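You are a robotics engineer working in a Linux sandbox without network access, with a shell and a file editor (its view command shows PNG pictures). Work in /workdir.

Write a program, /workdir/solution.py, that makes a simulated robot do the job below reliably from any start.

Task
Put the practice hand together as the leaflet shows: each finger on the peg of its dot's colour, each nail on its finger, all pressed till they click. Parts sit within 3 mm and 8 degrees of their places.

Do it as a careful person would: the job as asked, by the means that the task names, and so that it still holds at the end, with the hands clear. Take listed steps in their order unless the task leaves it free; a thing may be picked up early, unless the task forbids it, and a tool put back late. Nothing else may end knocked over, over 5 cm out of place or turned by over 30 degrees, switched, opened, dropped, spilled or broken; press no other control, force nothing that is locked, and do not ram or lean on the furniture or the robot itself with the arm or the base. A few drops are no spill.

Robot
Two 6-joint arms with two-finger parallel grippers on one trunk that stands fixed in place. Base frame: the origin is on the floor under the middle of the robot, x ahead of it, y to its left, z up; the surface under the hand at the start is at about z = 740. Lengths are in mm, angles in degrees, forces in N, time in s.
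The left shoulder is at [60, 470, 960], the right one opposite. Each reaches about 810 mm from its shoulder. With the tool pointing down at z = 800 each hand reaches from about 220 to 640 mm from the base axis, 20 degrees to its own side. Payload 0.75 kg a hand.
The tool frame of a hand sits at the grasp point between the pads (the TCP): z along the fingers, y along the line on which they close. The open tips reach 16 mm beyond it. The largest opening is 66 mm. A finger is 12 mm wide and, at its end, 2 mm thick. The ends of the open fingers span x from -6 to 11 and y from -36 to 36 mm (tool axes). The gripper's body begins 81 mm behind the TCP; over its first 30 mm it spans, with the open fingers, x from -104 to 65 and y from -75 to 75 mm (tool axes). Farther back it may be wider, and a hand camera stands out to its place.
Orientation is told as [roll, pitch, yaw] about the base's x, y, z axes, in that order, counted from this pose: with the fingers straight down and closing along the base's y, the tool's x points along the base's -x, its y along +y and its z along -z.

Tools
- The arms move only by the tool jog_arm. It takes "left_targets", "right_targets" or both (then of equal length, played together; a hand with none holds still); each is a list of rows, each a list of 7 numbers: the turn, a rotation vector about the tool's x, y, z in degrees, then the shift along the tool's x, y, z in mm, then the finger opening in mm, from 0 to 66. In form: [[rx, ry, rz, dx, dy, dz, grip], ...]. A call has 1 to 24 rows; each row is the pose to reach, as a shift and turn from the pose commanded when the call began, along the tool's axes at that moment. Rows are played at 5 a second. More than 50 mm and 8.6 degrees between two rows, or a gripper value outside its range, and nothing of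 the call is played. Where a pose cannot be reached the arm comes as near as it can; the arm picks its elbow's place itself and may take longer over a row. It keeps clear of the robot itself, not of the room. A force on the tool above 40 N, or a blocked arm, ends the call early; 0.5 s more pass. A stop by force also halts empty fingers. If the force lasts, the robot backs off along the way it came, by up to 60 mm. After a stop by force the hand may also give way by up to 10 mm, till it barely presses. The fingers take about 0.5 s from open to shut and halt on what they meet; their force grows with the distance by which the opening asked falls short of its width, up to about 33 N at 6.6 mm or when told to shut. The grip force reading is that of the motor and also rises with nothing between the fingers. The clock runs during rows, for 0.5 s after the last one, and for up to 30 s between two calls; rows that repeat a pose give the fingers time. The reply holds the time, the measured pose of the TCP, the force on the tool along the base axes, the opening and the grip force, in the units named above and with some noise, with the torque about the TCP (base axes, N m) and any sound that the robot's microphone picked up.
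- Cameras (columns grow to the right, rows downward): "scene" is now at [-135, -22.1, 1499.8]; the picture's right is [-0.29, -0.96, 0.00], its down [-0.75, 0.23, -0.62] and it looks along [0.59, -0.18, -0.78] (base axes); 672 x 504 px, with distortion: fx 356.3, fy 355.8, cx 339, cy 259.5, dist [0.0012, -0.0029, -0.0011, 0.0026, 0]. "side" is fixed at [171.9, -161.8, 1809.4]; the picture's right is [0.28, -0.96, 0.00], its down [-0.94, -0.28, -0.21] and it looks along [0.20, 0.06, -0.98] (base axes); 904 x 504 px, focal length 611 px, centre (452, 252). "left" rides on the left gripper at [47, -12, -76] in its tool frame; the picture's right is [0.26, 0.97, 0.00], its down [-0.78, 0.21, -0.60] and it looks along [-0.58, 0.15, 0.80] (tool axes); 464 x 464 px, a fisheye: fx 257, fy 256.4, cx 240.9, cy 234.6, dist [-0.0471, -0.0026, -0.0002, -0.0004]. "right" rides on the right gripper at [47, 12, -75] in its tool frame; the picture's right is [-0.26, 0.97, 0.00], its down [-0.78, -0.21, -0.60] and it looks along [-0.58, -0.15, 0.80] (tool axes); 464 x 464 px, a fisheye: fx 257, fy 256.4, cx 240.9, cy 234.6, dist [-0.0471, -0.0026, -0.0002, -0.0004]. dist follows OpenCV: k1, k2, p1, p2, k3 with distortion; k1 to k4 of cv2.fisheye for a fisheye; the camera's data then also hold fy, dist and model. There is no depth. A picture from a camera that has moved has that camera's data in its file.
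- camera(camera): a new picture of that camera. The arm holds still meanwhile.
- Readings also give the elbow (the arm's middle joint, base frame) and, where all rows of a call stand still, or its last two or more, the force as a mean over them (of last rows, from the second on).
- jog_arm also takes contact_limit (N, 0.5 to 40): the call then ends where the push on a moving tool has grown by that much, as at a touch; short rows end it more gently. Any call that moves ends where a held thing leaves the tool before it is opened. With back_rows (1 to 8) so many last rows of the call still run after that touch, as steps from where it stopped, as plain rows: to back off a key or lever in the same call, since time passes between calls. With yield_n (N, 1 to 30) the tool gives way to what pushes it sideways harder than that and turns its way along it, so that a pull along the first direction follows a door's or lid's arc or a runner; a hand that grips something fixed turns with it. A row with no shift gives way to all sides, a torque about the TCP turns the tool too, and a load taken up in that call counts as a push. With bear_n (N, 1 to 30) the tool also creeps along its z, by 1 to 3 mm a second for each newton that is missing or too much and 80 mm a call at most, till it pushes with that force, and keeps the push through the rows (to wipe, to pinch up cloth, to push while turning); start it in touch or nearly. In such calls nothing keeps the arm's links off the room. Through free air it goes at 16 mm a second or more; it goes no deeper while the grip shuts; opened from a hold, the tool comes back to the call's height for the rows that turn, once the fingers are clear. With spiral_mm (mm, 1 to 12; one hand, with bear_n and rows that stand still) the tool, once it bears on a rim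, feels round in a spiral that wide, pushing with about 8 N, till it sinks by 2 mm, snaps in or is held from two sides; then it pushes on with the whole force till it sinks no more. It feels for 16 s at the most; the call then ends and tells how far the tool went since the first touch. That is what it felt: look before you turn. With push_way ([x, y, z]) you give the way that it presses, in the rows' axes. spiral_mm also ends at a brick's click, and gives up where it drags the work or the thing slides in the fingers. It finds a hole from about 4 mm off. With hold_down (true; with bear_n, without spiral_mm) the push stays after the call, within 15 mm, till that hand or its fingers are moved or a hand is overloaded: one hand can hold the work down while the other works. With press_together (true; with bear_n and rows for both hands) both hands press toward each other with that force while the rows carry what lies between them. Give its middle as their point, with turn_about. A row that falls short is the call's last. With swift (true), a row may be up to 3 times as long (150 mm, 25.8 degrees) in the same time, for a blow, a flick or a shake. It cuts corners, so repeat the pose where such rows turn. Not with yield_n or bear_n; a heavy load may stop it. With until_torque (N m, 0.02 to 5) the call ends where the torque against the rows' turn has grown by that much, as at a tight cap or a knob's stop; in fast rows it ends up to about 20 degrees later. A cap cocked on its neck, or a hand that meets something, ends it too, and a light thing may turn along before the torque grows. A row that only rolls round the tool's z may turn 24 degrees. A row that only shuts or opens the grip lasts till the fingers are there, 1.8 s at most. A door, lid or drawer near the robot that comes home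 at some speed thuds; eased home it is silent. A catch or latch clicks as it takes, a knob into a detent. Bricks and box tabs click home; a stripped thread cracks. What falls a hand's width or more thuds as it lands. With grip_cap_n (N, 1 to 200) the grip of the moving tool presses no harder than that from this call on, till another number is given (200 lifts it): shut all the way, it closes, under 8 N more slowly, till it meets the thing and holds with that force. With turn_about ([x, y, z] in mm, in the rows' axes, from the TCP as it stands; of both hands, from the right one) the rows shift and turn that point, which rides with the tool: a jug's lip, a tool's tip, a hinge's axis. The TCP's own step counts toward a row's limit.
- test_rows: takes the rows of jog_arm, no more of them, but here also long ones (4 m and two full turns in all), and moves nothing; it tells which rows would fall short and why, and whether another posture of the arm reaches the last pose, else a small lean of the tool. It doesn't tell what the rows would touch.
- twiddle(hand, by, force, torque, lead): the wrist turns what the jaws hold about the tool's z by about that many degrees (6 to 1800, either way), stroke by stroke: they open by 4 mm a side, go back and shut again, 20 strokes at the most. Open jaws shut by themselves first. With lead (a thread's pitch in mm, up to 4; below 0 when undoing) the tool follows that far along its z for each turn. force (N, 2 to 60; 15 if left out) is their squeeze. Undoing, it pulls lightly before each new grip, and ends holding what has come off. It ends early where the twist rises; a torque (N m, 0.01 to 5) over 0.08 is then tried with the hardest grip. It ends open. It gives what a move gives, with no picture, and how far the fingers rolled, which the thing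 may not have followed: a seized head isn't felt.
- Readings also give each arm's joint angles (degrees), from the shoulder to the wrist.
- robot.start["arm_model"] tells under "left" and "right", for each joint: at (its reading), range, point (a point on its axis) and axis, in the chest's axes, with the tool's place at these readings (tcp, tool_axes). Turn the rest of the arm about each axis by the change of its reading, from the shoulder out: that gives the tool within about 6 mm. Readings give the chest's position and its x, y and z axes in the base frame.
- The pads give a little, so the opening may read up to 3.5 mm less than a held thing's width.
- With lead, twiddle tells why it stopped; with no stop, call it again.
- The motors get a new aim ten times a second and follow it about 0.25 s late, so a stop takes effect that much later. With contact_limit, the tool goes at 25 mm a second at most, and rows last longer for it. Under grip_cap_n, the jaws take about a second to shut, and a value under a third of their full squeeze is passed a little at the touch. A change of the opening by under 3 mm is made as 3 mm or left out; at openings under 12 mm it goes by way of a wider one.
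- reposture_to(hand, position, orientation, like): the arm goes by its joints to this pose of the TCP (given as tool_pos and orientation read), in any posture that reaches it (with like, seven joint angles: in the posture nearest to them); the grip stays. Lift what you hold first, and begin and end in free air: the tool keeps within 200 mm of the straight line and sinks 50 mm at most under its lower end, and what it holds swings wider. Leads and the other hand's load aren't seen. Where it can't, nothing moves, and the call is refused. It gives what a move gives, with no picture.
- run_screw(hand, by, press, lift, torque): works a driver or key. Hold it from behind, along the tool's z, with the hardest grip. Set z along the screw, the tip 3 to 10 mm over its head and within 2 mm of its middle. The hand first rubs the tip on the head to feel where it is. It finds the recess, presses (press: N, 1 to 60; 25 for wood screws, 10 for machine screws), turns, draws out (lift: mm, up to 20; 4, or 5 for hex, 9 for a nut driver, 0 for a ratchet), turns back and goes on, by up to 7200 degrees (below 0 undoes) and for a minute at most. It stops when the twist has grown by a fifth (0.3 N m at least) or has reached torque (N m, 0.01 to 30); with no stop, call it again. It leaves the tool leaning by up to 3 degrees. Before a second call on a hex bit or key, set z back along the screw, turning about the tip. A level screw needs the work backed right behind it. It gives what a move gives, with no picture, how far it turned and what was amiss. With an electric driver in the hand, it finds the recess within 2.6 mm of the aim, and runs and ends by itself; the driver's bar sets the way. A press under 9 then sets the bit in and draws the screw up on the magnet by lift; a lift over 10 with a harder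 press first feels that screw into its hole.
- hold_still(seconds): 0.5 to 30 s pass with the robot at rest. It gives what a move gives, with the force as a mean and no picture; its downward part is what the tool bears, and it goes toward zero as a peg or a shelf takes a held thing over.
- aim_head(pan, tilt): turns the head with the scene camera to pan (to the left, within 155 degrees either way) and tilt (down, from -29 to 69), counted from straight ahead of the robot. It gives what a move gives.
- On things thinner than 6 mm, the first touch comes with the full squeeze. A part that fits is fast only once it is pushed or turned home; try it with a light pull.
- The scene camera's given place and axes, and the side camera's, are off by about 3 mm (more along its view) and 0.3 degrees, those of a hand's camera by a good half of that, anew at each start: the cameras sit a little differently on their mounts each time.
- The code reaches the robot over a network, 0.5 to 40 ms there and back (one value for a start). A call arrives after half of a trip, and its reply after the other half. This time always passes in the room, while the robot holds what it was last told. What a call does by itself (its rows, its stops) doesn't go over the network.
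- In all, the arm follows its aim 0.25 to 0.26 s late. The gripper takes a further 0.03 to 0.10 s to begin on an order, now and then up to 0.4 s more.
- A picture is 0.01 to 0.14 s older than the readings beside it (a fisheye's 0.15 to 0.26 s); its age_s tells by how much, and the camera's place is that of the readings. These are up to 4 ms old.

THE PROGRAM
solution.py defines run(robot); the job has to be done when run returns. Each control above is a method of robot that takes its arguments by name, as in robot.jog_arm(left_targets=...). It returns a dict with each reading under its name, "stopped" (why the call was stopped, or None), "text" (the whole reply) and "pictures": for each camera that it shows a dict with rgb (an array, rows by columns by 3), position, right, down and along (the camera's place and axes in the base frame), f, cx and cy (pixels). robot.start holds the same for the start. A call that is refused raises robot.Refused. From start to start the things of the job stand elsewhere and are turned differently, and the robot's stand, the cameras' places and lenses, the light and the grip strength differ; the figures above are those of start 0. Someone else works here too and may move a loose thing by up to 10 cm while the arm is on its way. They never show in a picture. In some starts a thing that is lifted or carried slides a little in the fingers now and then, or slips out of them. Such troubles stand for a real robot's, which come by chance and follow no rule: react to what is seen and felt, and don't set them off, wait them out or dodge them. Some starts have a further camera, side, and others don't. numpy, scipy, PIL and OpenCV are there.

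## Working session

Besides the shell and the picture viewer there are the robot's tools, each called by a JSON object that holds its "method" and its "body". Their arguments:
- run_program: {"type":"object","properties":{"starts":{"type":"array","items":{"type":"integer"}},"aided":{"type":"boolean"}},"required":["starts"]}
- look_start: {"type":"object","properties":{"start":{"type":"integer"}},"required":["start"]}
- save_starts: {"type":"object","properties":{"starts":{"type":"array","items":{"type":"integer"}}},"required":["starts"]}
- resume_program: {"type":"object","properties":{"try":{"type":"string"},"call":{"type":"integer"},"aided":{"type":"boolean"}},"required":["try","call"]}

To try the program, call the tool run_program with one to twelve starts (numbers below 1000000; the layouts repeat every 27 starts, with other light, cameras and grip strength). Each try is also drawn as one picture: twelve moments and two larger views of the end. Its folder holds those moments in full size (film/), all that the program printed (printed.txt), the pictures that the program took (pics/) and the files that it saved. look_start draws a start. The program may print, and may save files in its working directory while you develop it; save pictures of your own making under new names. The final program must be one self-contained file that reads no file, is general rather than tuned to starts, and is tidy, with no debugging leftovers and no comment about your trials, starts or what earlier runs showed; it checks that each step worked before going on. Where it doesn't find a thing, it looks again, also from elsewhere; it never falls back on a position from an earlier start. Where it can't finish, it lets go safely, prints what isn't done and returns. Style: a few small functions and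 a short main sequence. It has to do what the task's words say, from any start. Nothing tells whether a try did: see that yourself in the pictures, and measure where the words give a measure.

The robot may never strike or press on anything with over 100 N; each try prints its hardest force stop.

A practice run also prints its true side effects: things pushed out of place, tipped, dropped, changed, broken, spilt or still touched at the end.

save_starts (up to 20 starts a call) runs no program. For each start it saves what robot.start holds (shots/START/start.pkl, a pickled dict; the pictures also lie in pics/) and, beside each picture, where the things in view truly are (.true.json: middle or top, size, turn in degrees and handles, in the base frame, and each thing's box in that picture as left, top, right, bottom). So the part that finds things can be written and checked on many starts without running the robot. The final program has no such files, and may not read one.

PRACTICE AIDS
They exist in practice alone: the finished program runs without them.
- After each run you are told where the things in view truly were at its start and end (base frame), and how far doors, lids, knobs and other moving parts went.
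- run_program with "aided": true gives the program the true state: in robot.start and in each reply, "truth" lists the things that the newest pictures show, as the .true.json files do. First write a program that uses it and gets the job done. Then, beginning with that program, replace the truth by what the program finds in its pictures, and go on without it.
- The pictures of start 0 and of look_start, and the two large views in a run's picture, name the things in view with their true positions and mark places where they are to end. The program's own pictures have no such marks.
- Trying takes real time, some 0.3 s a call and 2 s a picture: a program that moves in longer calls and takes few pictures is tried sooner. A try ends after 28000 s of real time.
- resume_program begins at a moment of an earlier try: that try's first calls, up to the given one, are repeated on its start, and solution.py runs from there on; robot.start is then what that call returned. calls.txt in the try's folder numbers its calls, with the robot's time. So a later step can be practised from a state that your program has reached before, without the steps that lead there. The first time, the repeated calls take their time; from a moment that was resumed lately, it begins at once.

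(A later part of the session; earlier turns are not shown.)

```bash
cd /workdir && cat d_find.py e_bench.py
```

```text
# ----------------------------------------------------------------- finding

STEP = 2.0
GRID = np.stack(np.meshgrid(np.arange(120, 860, STEP), np.arange(-900, 480, STEP), indexing="ij"), -1)


def cells(points):
    """The rows and columns of the grid that some points lie over."""
    index = np.rint((points[..., :2] - GRID[0, 0]) / STEP).astype(int).clip(0, np.subtract(GRID.shape[:2], 1))
    return index[..., 0], index[..., 1]


def relief(shape):
    """The height of a shape's top, all over the table."""
    heights = np.full(GRID.shape[:2], TABLE, np.float32)
    for z, k in sorted((z, k) for k, piece in enumerate(shape) for z in np.unique(piece.corners[:, 2].round())):
        upper = shape[k].corners[shape[k].corners[:, 2] > z - 2.5]
        hull = cv2.convexHull(np.column_stack(cells(upper)[::-1]).astype(np.int32))
        cv2.fillConvexPoly(heights, hull, max(z, TABLE))
    return heights


def grown(heights, margin):
    return cv2.dilate(heights, cv2.getStructuringElement(cv2.MORPH_ELLIPSE, (2 * round(margin / STEP) + 1,) * 2))


def clearance(heights, points):
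    """How far some points stay above a relief; there is no room at the platform that the robot stands on."""
    at_platform = (points[..., 0] < 190) & (np.abs(points[..., 2] - 807) < 45)
    return np.where(at_platform, -99, points[..., 2] - heights[cells(points)]).min(-1)


def seen_at(name):
    """The height at which a loose part is sought."""
    return 9 if name in FINGERS else 4


def flatten(view, heights):
    """A picture laid out on the grid."""
    points = place(inv(view.pose), np.dstack([GRID, heights]))
    pixels = view.project(points)
    return view.look_up(pixels) * view.in_sight(points, pixels)[..., None]


def coloured_like(name, flat):
    """Where a flat picture has a part's colour."""
    (red, green, blue), light = flat.transpose(2, 0, 1), flat.mean(2)
    if name in FINGERS:
        return (red - blue > .22 * light + 6) & (green > blue)
    distances = {other: norm(flat / (light[..., None] + 1) - colour, axis=2) for other, colour in COLOURS.items()}
    nearest = distances[name] <= np.min(list(distances.values()), 0)
    if name == "white":
        return nearest & (light > 1.15 * cv2.medianBlur(light.clip(0, 255).astype(np.uint8), 25).clip(90))
    return nearest & (light > 20)


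def oblongs(mask, length, width, share):
    """The places where a mask fills a share of an oblong of this size, the clearest first."""
    square = at_height(np.array(list(itertools.product(np.arange(-30, 31) * STEP, repeat=2))), 0)
    scores = []
    for turn in range(0, 180, 6):
        out = (np.abs(place(twist(rz=-turn), square)[:, :2]) - (length / 2, width / 2)).max(1).reshape(61, 61)
        inner, ring = out < 0, (out > 2) & (out < 8)
        scores.append(cv2.filter2D(mask.astype(np.float32), -1, inner / inner.sum() - ring / ring.sum()))
    best, found = np.max(scores, 0), []
    for i, j in sorted(np.argwhere((best == grown(best, 10)) & (best > share)), key=lambda cell: -best[tuple(cell)]):
        spot = twist(*GRID[i, j], rz=6 * np.argmax([score[i, j] for score in scores]))
        if not any((np.abs((inv(other) @ spot)[:2, 3]) < (length * .6, width * .7)).all() for other in found):
            found.append(spot)
    return found


def rectangle(light, depth, width):
    """Where a map best steps up into a rectangle on all four sides: the step, and the pose."""
    best = (-np.inf, None)
    a, b = round(depth / STEP / 2), round(width / STEP / 2)
    for turn in range(-60, 61, 3):
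        warp = cv2.getRotationMatrix2D(np.array(light.shape[::-1]) / 2, -turn, 1) + [[0, 0, 0], [0, 0, 150]]
        turned = cv2.warpAffine(light, warp, (light.shape[1], light.shape[0] + 300), borderMode=cv2.BORDER_REPLICATE)
        bands = (cv2.blur(turned, (2 * b - 5, 3)), a, 0), (cv2.blur(turned, (3, 2 * a - 5)), b, 1)
        steps = np.min([np.roll(band, side * (half - 3), axis) - np.roll(band, side * (half + 3), axis)
                        for band, half, axis in bands for side in (1, -1)], 0)
        _, step, _, cell = cv2.minMaxLoc(steps)
        if step > best[0]:
            cell = cv2.invertAffineTransform(warp) @ (*cell, 1)
            best = step, twist(*GRID[0, 0] + cell[::-1] * STEP, TABLE, rz=turn)
    return best


def leaflet_foot(light):
    """The middle of the standing leaflet's front edge; x points behind it."""
    mask = cv2.morphologyEx(((light > 1.3) & (GRID[..., 0] > 450)).astype(np.uint8), cv2.MORPH_CLOSE, np.ones((3, 3)))
    borders = cv2.findContours(mask, cv2.RETR_EXTERNAL, cv2.CHAIN_APPROX_NONE)[0]
    for border in sorted(borders, key=cv2.contourArea, reverse=True):
        patch = GRID[border[:, 0, 1], border[:, 0, 0]]
        left, right = (patch[(patch @ (-1.5, side)).argmax()] for side in (1, -1))
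        if 350 < norm(left - right) < 480:
            return twist(*(left + right) / 2, TABLE, rz=np.degrees(np.arctan2(*(left - right) * (-1, 1))))
    return None


# --------------------------------------------------------------- the bench

CRUISE = TABLE + 85


class Bench:
    """The two arms, and what is known of the things on the table."""

    def __init__(self, robot):
        self.link = Link(robot)
        self.right, self.left = Arm(self.link, "right"), Arm(self.link, "left")
        self.base = self.holder = self.leaflet = None  # their poses
        self.overview = None  # the newest picture of the whole table
        self.rack = None  # the order of the nails on the holder
        self.loose = []  # spots where fingers lie
        self.last_seen = {}  # where each part was when it was last seen, laid down or lost
        self.mounted = {}  # the pose on the base of each part that is fitted
        self.attempt, self.random = 0, np.random.default_rng(0)
        self.right.find_jaws()
        self.left.find_jaws()

    def chance(self):
        """A little noise for choices, so that one that has failed is not made again and again."""
        return self.random.uniform(0, .4 * self.attempt)

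    def survey(self):
        """Find everything roughly with the head's camera, the arms out of its way."""
        self.park(self.left)
        self.park(self.right)
        for pan, tilt in ((-15, 52), (-30, 46), (0, 58), (-22, 54)):
            self.link.call("aim_head", pan=pan, tilt=tilt)
            view = self.link.picture("scene")
            flat = flatten(view, relief([]) + 9)
            flat /= np.median(flat[60:240, 200:550].mean(2))
            self.leaflet = leaflet_foot(flat.mean(2))
            flat[(self.depth_behind_leaflet(GRID) > 0) | (GRID[..., 0] < 180)] = 1
            plate = rectangle(-np.clip(flat.mean(2), .4, .9), 250, 250)[1]
            base, share = view.fit(self.hand(), plate @ twist(z=PLATE), (6, 6, .1, .1, .1, 3), (3, 2, 2))
            flat[grown(relief(moved(BASE, base)), 4) > TABLE] = 1
            contrast, strip = rectangle(np.clip(2 * flat.max(2) - flat.min(2), .6, 1.6), 52, 210)
            if share > .6 and contrast > .12:
                self.base, self.holder, self.overview = level(base), strip @ twist(z=29), view
                self.loose = self.spots_like("ring", view)
                return
        raise Trouble("the hand's base or the nail holder is not to be seen")

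    def depth_behind_leaflet(self, points):
        """How far some points lie behind the leaflet's foot; below zero in front of it."""
        if self.leaflet is None:
            return np.full(points.shape[:-1], -np.inf)
        local = (points[..., :2] - self.leaflet[:2, 3]) @ self.leaflet[:2, :2]
        return np.where(np.abs(local[..., 1]) < 300 + local[..., 0].clip(0), local[..., 0], -np.inf)

    def hand(self):
        """The shape of the base with the parts that are on it by now."""
        return BASE + [piece for name, pose in self.mounted.items()
                       for piece in moved(SHAPES[name], pose, 1 + (name in NAILS))]

    def seat(self, name):
        """Where a part belongs; a nail's place follows its finger, which has some play on its peg."""
        if name in FINGERS:
            return self.base @ SEATS[name]
        finger = NAILS[name][0]
        return self.base @ self.mounted.get(finger, SEATS[finger]) @ seat_on_finger(name)

    def nail_holder(self, rack):
        return holder_shape([None if name in self.mounted or name in self.last_seen else name for name in rack])

    def standing(self):
        """The shapes of the hand and of the nail holder, where they stand."""
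        return moved(self.hand(), level(self.base)) + moved(self.nail_holder(self.rack or NAILS), self.holder)

    def room(self, but=(np.inf, np.inf)):
        """The relief of all that is on the table, but for the finger that lies at a given point."""
        fingers = [Piece([place(spot, oblong(47, 12, 19, 8))]) for spot in self.loose if norm(spot[:2, 3] - but) > 22]
        leaflet = TABLE + np.clip(2.75 * (self.depth_behind_leaflet(GRID) + 15), 0, 290)
        return np.maximum(relief(self.standing() + fingers), leaflet)

    def spots_like(self, name, view):
        """Where a picture shows something of a part's colour and size, the clearest first."""
        floor = cv2.medianBlur(relief(self.standing()), 5)
        heights = floor + seen_at(name)
        mask = coloured_like(name, flatten(view, heights)) & (self.depth_behind_leaflet(GRID) < 0)
        if name in FINGERS:
            mask[mask] = ~view.covers(self.standing()[1:], np.dstack([GRID, heights])[mask], 6)
        spots = oblongs(mask, *np.ptp(corners_of(SHAPES[name]), axis=0)[:2], .25 if name in FINGERS else .12)
        return [twist(z=floor[cells(spot[:2, 3])]) @ spot for spot in spots]

    def aloft(self, arm, pose):
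        """A pose near this one where the hand has room to turn, whatever it holds."""
        pose = twist(z=max(0, CRUISE + 90 * (1 + pose[2, 2]) - pose[2, 3])) @ pose
        if pose[2, 3] < 900:
            pose[0, 3] = max(pose[0, 3], 262)
        depth = self.depth_behind_leaflet(pose[:3, 3])
        if depth > -80:
            pose[:3, 3] -= self.leaflet[:3, 0] * (depth + 80)
        return arm.drawn_in(pose)

    def travel(self, arm, goal):
        """Go to a pose over the top of everything."""
        ends = [(pose, self.aloft(arm, pose)) for pose in (arm.pose, goal)]
        arm.move(goal, last=2, via=[above for pose, above in ends if norm(above - pose) > 3])

    def park(self, arm):
        spot = twist(230, arm.shoulder[1] * 1.55, 1040) @ DOWN
        if norm(arm.pose[:3, 3] - spot[:3, 3]) > 40:
            self.travel(arm, spot)

    def use(self, arm):
        """Get an arm ready for work, the other one out of its way."""
        self.park(self.left if arm is self.right else self.right)
        if not arm.calibrated:
            self.calibrate(arm)
        return arm

    def lookout(self, arm, target, height=120, swing=0, back=80):
        """A pose in reach from which the hand camera sees a point on the table."""
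        spot = target[:2] - twist(rz=swing)[:2, :2] @ unit(target[:2] - arm.shoulder[:2]) * back
        spot = self.aloft(arm, twist(*spot, TABLE + height) @ DOWN)[:3, 3]
        return twist(*spot, rz=np.degrees(np.arctan2(*(target[:2] - spot[:2])[::-1]))) @ DOWN

    def look_at(self, spot, *stance):
        """A close picture of a spot, by the hand that can get there."""
        arm = self.use(self.right if norm(spot - self.right.shoulder[:2]) < 680 else self.left)
        arm.grip = 66
        self.travel(arm, self.lookout(arm, spot, *stance))
        return arm.look()

    def calibrate(self, arm):
        """Find the errors of an arm's joint readings by looking at the base from several sides."""
        seen, prior = [], np.r_[np.zeros(6), self.base[:2, 3], heading(self.base)]

        def base_of(x):
            return twist(*x[6:8], TABLE + PLATE, rz=x[8])

        def misfit(x):
            misses = [untwist(inv(base_of(x)) @ arm.forward(q + x[:6]) @ arm.mount @ base) for q, base in seen]
            return np.r_[(x - prior) / (1, 1, 1, 4, 4, 4, 4, 4, 1), np.ravel(misses / np.repeat([.5, .15], 3))]

        x = prior
        for height, swing, lean in ((130, -25, twist()), (90, 15, twist(rz=15)), (90, -80, twist(rz=-15)),
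                                    (90, -25, twist(ry=12))):
            self.travel(arm, arm.drawn_in(self.lookout(arm, self.base[:3, 3], height, swing, 65) @ lean))
            view = arm.look()
            guess = view.search(self.hand(), base_of(x), 12 if seen else 39, (-8, -4, 0, 4, 8), 3)
            found, share = view.fit(self.hand(), guess, (10, 10, 10, 4, 4, 6), (14, 10, 8, 5, 3, 2, 2))
            if share < .65:
                raise Trouble("the base is not where it was")
            seen.append((arm.q, inv(view.pose) @ found))
            best = least_squares(misfit, x, loss="soft_l1")
            x = best.x
            arm.offset = x[:6]
        if np.abs(best.fun[9:]).max() > 8:
            raise Trouble("the views of the base do not agree")
        arm.calibrated, self.base = True, base_of(x)
```

```bash
cd /workdir && cat f_look.py g_take.py
```

```text
# ------------------------------------------------------- looking for the parts

SWEEP = [np.array((x, y)) for x in (330, 180, 480, 620) for y in range(280, -760, -130)]


def middle_of(name, pose):
    return place(pose, corners_of(SHAPES[name]).mean(0))[:2]


def settled(pose):
    """A fitted pose, made level and set on the table or the plate if it is nearly so."""
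    floor = TABLE + PLATE * (pose[2, 3] > TABLE + PLATE / 2)
    return level(twist(z=floor - pose[2, 3]) @ pose) if tilt(pose) < 6 and abs(floor - pose[2, 3]) < 4 else pose


def read_dot(bench, view, spot):
    """The name and pose of the finger that lies face up at a spot, or None twice."""
    found = [(45, None, None)]
    for name, turn in itertools.product((name for name in FINGERS if name not in bench.mounted), (0, 180)):
        pose, share = view.fit(SHAPES[name], spot @ twist(rz=turn) @ lying(name), (6, 6, 2, .3, .3, 8), (8, 6, 4, 2, 2))
        if share > .72 and view.shows(FINGERS[name][4], place(pose, DOT)):
            found.append((view.agreement(SHAPES[name], pose).sum(), name, level(pose)))
    return max(found, key=first)[1:]


def weigh(view, name, rest, guess):
    """Fit a part that lies in a given way: how well that agrees with the picture, the way, and the spot."""
    shape = moved(loose_shape(name), rest)
    doubt = (6, 6, 4, 12, 5, 8) if name in FINGERS else (5, 5, 2, 3, 3, 12)
    spot = view.fit(shape, guess, doubt, (8, 6, 4, 2, 2))[0]
    return (view.agreement(shape, spot) - .3).sum(), rest, spot


def weigh_all(view, name, spot):
    """The best fits of a part at a spot, of all the ways that it can lie and be turned."""
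    ray, fits = view.pose[:3, 3] - spot[:3, 3], []
    for rest, turn in itertools.product(rests(name), range(0, 360, 180 if name in FINGERS else 45)):
        height = place(rest, corners_of(SHAPES[name]).mean(0))[2] - seen_at(name)
        fits.append(weigh(view, name, rest, twist(*ray[:2] * height / ray[2]) @ spot @ twist(rz=turn)))
    return sorted(fits, key=first, reverse=True)[:16]


def examine(bench, name, fits, swing):
    """Take a second look at a fallen part from another side; its pose, or None if it is not the part."""
    view = bench.look_at(fits[0][2][:2, 3], 85, swing + (45 if swing < 30 else -45), 40)
    with contextlib.suppress(Trouble):
        find_hand(bench, view, 8)
    if name in FINGERS:
        view.hiding += bench.standing()[1:]
    found = []
    for before, rest, spot in fits:
        score, _, spot = weigh(view, name, rest, spot)
        on_a_corner = abs(np.sin(np.radians(2 * bank(spot @ rest)))) * (name in FINGERS)
        found.append(((before + score) * (1 - on_a_corner / 4), settled(spot) @ rest))
    score, pose = max(found, key=first)
    if name in NAILS:
        return pose if score > 20 else None
    return pose if score > 40 and (tilt(pose) > 25 or view.shows(FINGERS[name][4], place(pose, DOT))) else None


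def likely_spots(bench, name):
    """Where to look for a part first: where it was last, then at what the head's camera saw."""
    spots = [spot[:2, 3] for spot in bench.spots_like(name, bench.overview)[:8]]
    if name in bench.last_seen:
        last = bench.last_seen[name]
        spots = sorted(spots, key=lambda spot: norm(spot - last))
        return spots if spots and norm(spots[0] - last) < 40 else [last] + spots
    return sorted(spots, key=lambda spot: any(norm(spot - other) < 25 for other in bench.last_seen.values()))


def scan(bench, name, targets, swing):
    """Look at some spots from close by till a part is found, however it lies; its pose, or None."""
    done = []
    while targets and len(done) < 50:
        target, *targets = targets
        if any(norm(target - spot) < 15 for spot in done) or bench.depth_behind_leaflet(target) > 20:
            continue
        done.append(target)
        view = bench.look_at(target, 120, swing)
        if name in FINGERS:
            view.hiding += bench.standing()[1:]
        for spot in sorted(bench.spots_like(name, view), key=lambda spot: norm(spot[:2, 3] - target))[:8]:
            away = norm(spot[:2, 3] - target)
            if away > 170:
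                break
            found, pose = read_dot(bench, view, spot) if name in FINGERS else (None, None)
            if found is None:
                fits = weigh_all(view, name, spot)
                if fits[0][0] < (8 if name in FINGERS else 5):
                    continue
                if away > 35:
                    targets.insert(len(targets) * (name in FINGERS), spot[:2, 3])
                else:
                    found, pose = name, examine(bench, name, fits, swing)
            if pose is not None:
                bench.last_seen[found] = middle_of(found, pose)
                done.append(bench.last_seen[found])
                if found == name:
                    return pose
    return None


def locate(bench, name):
    """Find a loose part: at the likely spots, there again from other sides, then all over the table."""
    spots = likely_spots(bench, name)
    for targets, swing in ((spots, 0), (spots[:2], 65), (spots[:2], -65), (SWEEP, 0)):
        pose = scan(bench, name, targets, swing + (0, -25, 25)[bench.attempt % 3])
        if pose is not None:
            return pose
    raise Trouble("it is not to be seen")


def refit(view, name, pose, span):
    """Correct a loose part's pose from a close view; it keeps its attitude unless another fits much better."""
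    attitude = inv(level(pose)) @ pose
    shape = moved(loose_shape(name), attitude)
    kept, share = view.fit(shape, view.search(shape, level(pose), span, (-4, 0, 4)), (5, 5, 2, .3, .3, 5))
    tilted, tilted_share = view.fit(shape, kept, (5, 5, 8, 4, 8, 5), (10, 6, 4, 3, 2, 2))
    if max(share, tilted_share) < (.55 if name in FINGERS else .45):
        raise Trouble("it is not where it was")
    return (tilted if name in FINGERS and tilted_share > share + .15 else level(kept)) @ attitude


def find_holder(bench, view, span=0):
    """Correct the holder's pose from a close view, and learn the order of the nails on it."""
    holder, rack = bench.holder, bench.rack
    if span:
        holder = view.search(holder_shape(())[:1], holder, span, (-4, 0, 4), 2)
    if rack is None:
        seen = [view.colours(place(holder @ post, NAIL_TOP)) for post in POSTS]
        mismatch, rack = min((sum(colours[name] for colours, name in zip(seen, rack)), rack)
                             for rack in itertools.permutations(NAILS))
        if mismatch > 1.1:
            raise Trouble("the nails do not show on the holder")
    shape = bench.nail_holder(rack)
    holder, share = view.fit(shape, view.search(shape, holder, 4, (-2, 0, 2), 1), (5, 5, 4 if span else 1, .3, .3, 3))
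    if share < .6:
        raise Trouble("the nail holder is not where it was")
    bench.holder, bench.rack = level(holder), rack


def find_hand(bench, view, span=0):
    """Correct the base's pose from a close view."""
    hand, base = bench.hand(), bench.base
    if span:
        base = view.fit(hand, view.search(hand, base, span, (-3, 0, 3), 2), (5, 5, 4, .3, .3, 3), (8, 6, 4, 3))[0]
    base, share = view.fit(hand, level(base), (2, 2, 2, .2, .2, .6))
    if share < .6:
        raise Trouble("the base is not where it was")
    bench.base = base


def find_play(bench, view, finger):
    """Note how far a finger is turned on its peg."""
    peg = twist(-ROOT_TO_PEG)
    pose, share = view.fit(moved(SHAPES[finger], inv(peg)), bench.base @ bench.mounted[finger] @ peg,
                           (.3, .3, .1, .1, .1, 1.5), (6, 4, 3, 2))
    if share > .55:
        slot = place(inv(bench.seat(finger) @ peg) @ pose, (ROOT_TO_PEG + TIP_TO_SLOT - FINGERS[finger][0], 0, 0))
        bench.mounted[finger] = SEATS[finger] @ peg @ twist(rz=np.degrees(slot[1] / slot[0])) @ inv(peg)


# ------------------------------------------------------------ taking the parts

def grip_at(along, height, turn=0, pitch=0, roll=0):
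    """The tool's pose in a part's frame, the tips of the jaws at a given place."""
    return twist(along, 0, height, rz=turn) @ twist(ry=pitch) @ twist(rx=roll) @ twist(PAD_X, 0, TIP_Z) @ DOWN


# cost; the tool in the part's frame, before and after the jaws have squared the part; the jaws' opening
Grip = collections.namedtuple("Grip", "cost open shut opening")
FITTING = {**dict.fromkeys(FINGERS, Grip(0, grip_at(-28, 2.8), grip_at(-28, 2.8), 30)),
           **dict.fromkeys(NAILS, Grip(0, grip_at(-1, -1), grip_at(-1, -1), 28))}
SPOTS = np.array([twist(x, y, rz=turn) for x in range(260, 590, 20) for y in range(-740, 300, 20)
                  for turn in range(0, 360, 30)])


def is_ready(bench, name, pose):
    """Whether the right hand can take a part that lies so in the grip that it is fitted with."""
    grip, tool = FITTING[name], pose @ FITTING[name].open
    room = clearance(bench.room(middle_of(name, pose)), place(tool, gripper_points(grip.opening)))
    return abs(bank(pose)) < 9 and tilt(pose) < 32 and room > 0 and bench.right.reaches(tool)


def holds_on(name, pose):
    """Where a part can be held: cost, the point, the jaws' turn and skew, how far they reach past it, the width."""
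    skews = (0, 15, -15, 30, -30)
    if name in FINGERS:
        length = FINGERS[name][0]
        return [(cost, place(pose, (along, 0, 7.8)), turn, skew, 5, 20) for turn in (0, 180) for skew in skews
                for cost, along in ((0, -.45 * length), (.5, -15), (.6, 22 - length))]
    point, leaning = place(pose, (-5, 0, 1)) + .7 * UP, 15 < abs(bank(pose)) < 165
    return ([(1, point, turn, 0, depth, 27.3) for turn in (90, -90) for depth in (5, 3.3)]
            + [(10 * leaning, point, turn, skew, 3.5, 17) for turn in (0, 180) for skew in skews])


def grips_on(bench, name, pose):
    """The grips on a loose part that have room; the straighter and deeper, the cheaper."""
    room, grips = bench.room(middle_of(name, pose)) + (.7 if name in FINGERS else 0), []
    ways = itertools.product(holds_on(name, pose), (0, 15, -15, 30, -30, -41, 45), (0, 8, -8, 16, -16), (10, 5))
    for (cost, point, turn, skew, depth, width), pitch, roll, play in ways:
        opening, anchor = width + play + abs(skew) / 4, twist(*point, rz=heading(pose))
        tool, shut = (anchor @ grip_at(0, 0, turn + k * skew, pitch, roll) @ twist(z=depth) for k in (1, 0))
        lift = twist(z=max(0, -clearance(room, place(tool, gripper_points(opening)))))
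        bite = TIP_Z - (inv(lift @ tool) @ anchor)[2, 3]
        if name in FINGERS:
            askew = (bank(pose) - (-roll if turn else roll) + 45) % 90 - 45
            shut = anchor @ twist(rx=askew) @ inv(anchor) @ shut
        if bite > 1.5:
            cost += abs(pitch) / 25 + abs(roll) / 8 + abs(skew) / 15 + (play < 10) * 2.5 + max(0, 4 - bite) / 2
            grips.append(Grip(cost + bench.chance(), inv(pose) @ lift @ tool, inv(pose) @ lift @ shut, opening))
    return grips


def better_lies(name, pose):
    """Ways to let go of a part so that it comes to lie face up, or nearer to that, with their costs.

    A finger that is far from that is stood on its tip, leaning so that it sinks on to its underside.
    """
    now, rolls = abs(bank(pose)), (20, 42) if name in FINGERS else (45, 70, 80, 90)
    return [(0, lying(name, 0, -9 * (name in NAILS))), (8 + now / 12, lying(name, bank(pose))),
            *((roll / 12, lying(name, side * roll)) for roll in rolls for side in (1, -1) if roll < now - 22),
            *((lean / 10, twist(-17) @ lying(name, 0, -lean)) for lean in (58, 66) if name in FINGERS and now > 60)]


def good_spots(bench, name, pose, room):
    """Free level places where the right hand can take a part well, the nearest first.

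    A fallen part goes some way off and well inside the arm's range, where there is more choice of grips.
    """
    spots, grip, rest = SPOTS.copy(), FITTING[name], rests(name)[0]
    stretch, away = (560, 0) if tilt(pose) < 60 else (480, bench.random.uniform(40, 120))
    spots = spots[bench.right.stretch(twist(z=TABLE) @ spots @ rest @ grip.open) < stretch]
    spots[:, 2, 3] = room[cells(spots[:, :2, 3])]
    spine = cells(place(spots, [(x * np.ptp(corners_of(SHAPES[name])[:, 0]), 0, 0) for x in (-.45, -.2, 0, .2, .45)]))
    even = (grown(room, 22)[spine].max(1) + grown(-room, 16)[spine].max(1) < 1) & (spots[:, 2, 3] < TABLE + PLATE + 4)
    spots = spots[even]
    spots = spots[clearance(grown(room, 10), place(spots @ rest @ grip.open, gripper_points(grip.opening))) > 0]
    turns = np.degrees(np.arctan2(spots[:, 1, 0], spots[:, 0, 0]))
    distance = norm(np.c_[spots[:, :2, 3] - middle_of(name, pose), wrap(turns - heading(pose)) / 2], axis=1)
    return spots[np.argsort(np.abs(distance - away) + 10 * (spots[:, 2, 3] - TABLE))]


def way_out(tool):
    """Two poses for leaving a part; if the jaws lean sideways, the upper one first rolls it on."""
    aside = twist(*-20 * tool[2, 1] * tool[:2, 1]) @ tool
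    return aside, aside @ twist(z=-30)


def plan_relay(bench, name, pose, grips, arms):
    """How a part is best laid down anew: the arm, the grip, the new spot, and the tool's pose for letting go."""
    room = bench.room(middle_of(name, pose))
    spots, roomy, plans = good_spots(bench, name, pose, room), grown(room, 8), []
    for grip, (cost, lie) in itertools.product(grips, better_lies(name, pose)):
        drop = max(0, .7 - place(lie @ grip.shut, gripper_points(grip.opening - 5))[:, 2].min())
        if drop < 6 and tilt(lie @ grip.shut @ DOWN) < 84.5:
            plans.append((grip.cost + cost + drop / 2, grip, twist(z=drop) @ lie @ grip.shut))
    for (_, grip, release), arm in itertools.product(sorted(plans, key=first), arms):
        near = spots[arm.stretch(spots @ release) < 580]
        if len(near) and (arm.hold is not None or arm.reaches(pose @ grip.open)):
            for tool in (release, *way_out(release)):
                near = near[clearance(roomy, place(near @ tool, gripper_points(grip.opening - 5))) > 0]
            for spot in (near[k] for k in np.unique(np.geomspace(1, 2000, 50).astype(int)) - 1 if k < len(near)):
                if arm.reaches(spot @ release) and bench.right.reaches(spot @ rests(name)[0] @ FITTING[name].open):
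                    return arm, grip, spot, spot @ release
    raise Trouble("no hand can bring it to a better place")


def take_hold(arm, pose, grip, lifts, sink=0):
    """Go down the last bit, shut the jaws on a part and lift it gently."""
    if arm.creep(twist(z=sink / 2) @ pose @ grip.open, .7) > 2.5:
        raise Trouble("the jaws do not get round it")
    if sink:
        arm.move(twist(z=-sink) @ pose @ grip.open, .3, .15, touching=True)
    arm.open(0)
    if not 4 < arm.width < grip.opening - 3:
        raise Trouble("the jaws missed it")
    arm.hold, start = inv(grip.shut) @ grip.open @ inv(arm.pose) @ pose, arm.pose
    for height in lifts:
        arm.move(twist(z=height) @ start, .4, .2)


def pick_up(bench, arm, name, pose, grip):
    """Close in on a loose part by sight and take it; for a flat nail the jaws go down till they touch."""
    bench.use(arm).grip = grip.opening
    bench.travel(arm, arm.drawn_in(pose @ grip.open @ twist(z=-45)))
    for back, span in ((35, 15), (18, 4)):
        arm.move(pose @ grip.open @ twist(z=-back), last=.3)
        pose = refit(arm.look(), name, pose, span)
    tips, part = place(pose @ grip.open, gripper_points(grip.opening)), place(pose, corners_of(loose_shape(name)))
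    take_hold(arm, pose, grip, (10,), 2.5 * (name in NAILS and tips[:, 2].min() < part[:, 2].min() + 1.5))
    bench.loose = [spot for spot in bench.loose if norm(spot[:2, 3] - middle_of(name, pose)) > 22]


def put_down(bench, name, arm, spot, release):
    """Lay the held part on a spot and draw the jaws away from it."""
    bench.travel(bench.use(arm), twist(z=25) @ release)
    arm.creep(twist(z=5) @ release, 1)
    arm.move(release, .4, .2, touching=True)
    arm.hold, bench.last_seen[name] = None, spot[:2, 3]
    arm.open(arm.width + 8)
    aside, back = way_out(arm.pose)
    arm.move(aside, .6, .3, touching=True)
    arm.move(arm.drawn_in(back), 1, .5)


def take_from_holder(bench, name):
    """Take a nail off its post; whether it was there."""
    arm, grip = bench.use(bench.right), FITTING[name]
    arm.grip = grip.opening
    bench.travel(arm, arm.drawn_in(twist(z=35) @ bench.holder @ grip.open))
    find_holder(bench, arm.look(), 16)
    post = POSTS[bench.rack.index(name)]
    for height in (22, 9):
        arm.move(twist(z=height) @ bench.holder @ post @ grip.open, last=.3)
        view = arm.look()
        find_holder(bench, view)
        nail = bench.holder @ post
        if not view.shows(name, place(nail, NAIL_TOP)) or view.agreement(SHAPES[name], nail).mean() < .15:
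            bench.last_seen.setdefault(name, nail[:2, 3])
            return False
    take_hold(arm, nail, grip, (4, 9, 16))
    return True


def fetch(bench, name):
    """Take a part in the right hand; one that lies awkwardly is first laid down better."""
    by_holder = name not in bench.last_seen or norm(bench.last_seen[name] - bench.holder[:2, 3]) < 100
    if name in NAILS and by_holder and take_from_holder(bench, name):
        return
    for _ in range(6):
        pose = locate(bench, name)
        if is_ready(bench, name, pose):
            return pick_up(bench, bench.right, name, pose, FITTING[name])
        arm, grip, spot, release = plan_relay(bench, name, pose, grips_on(bench, name, pose), (bench.right, bench.left))
        pick_up(bench, arm, name, pose, grip)
        put_down(bench, name, arm, spot, release)
    raise Trouble("it does not come to lie well")


def empty_hands(bench, name):
    """Lay a part that is still held on a free bit of the table."""
    for arm in (bench.right, bench.left):
        if arm.hold is not None:
            grip = Grip(0, inv(arm.hold), inv(arm.hold), arm.width + 11)
            *_, spot, release = plan_relay(bench, name, arm.pose @ arm.hold, [grip], [arm])
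            put_down(bench, name, arm, spot, release)
```

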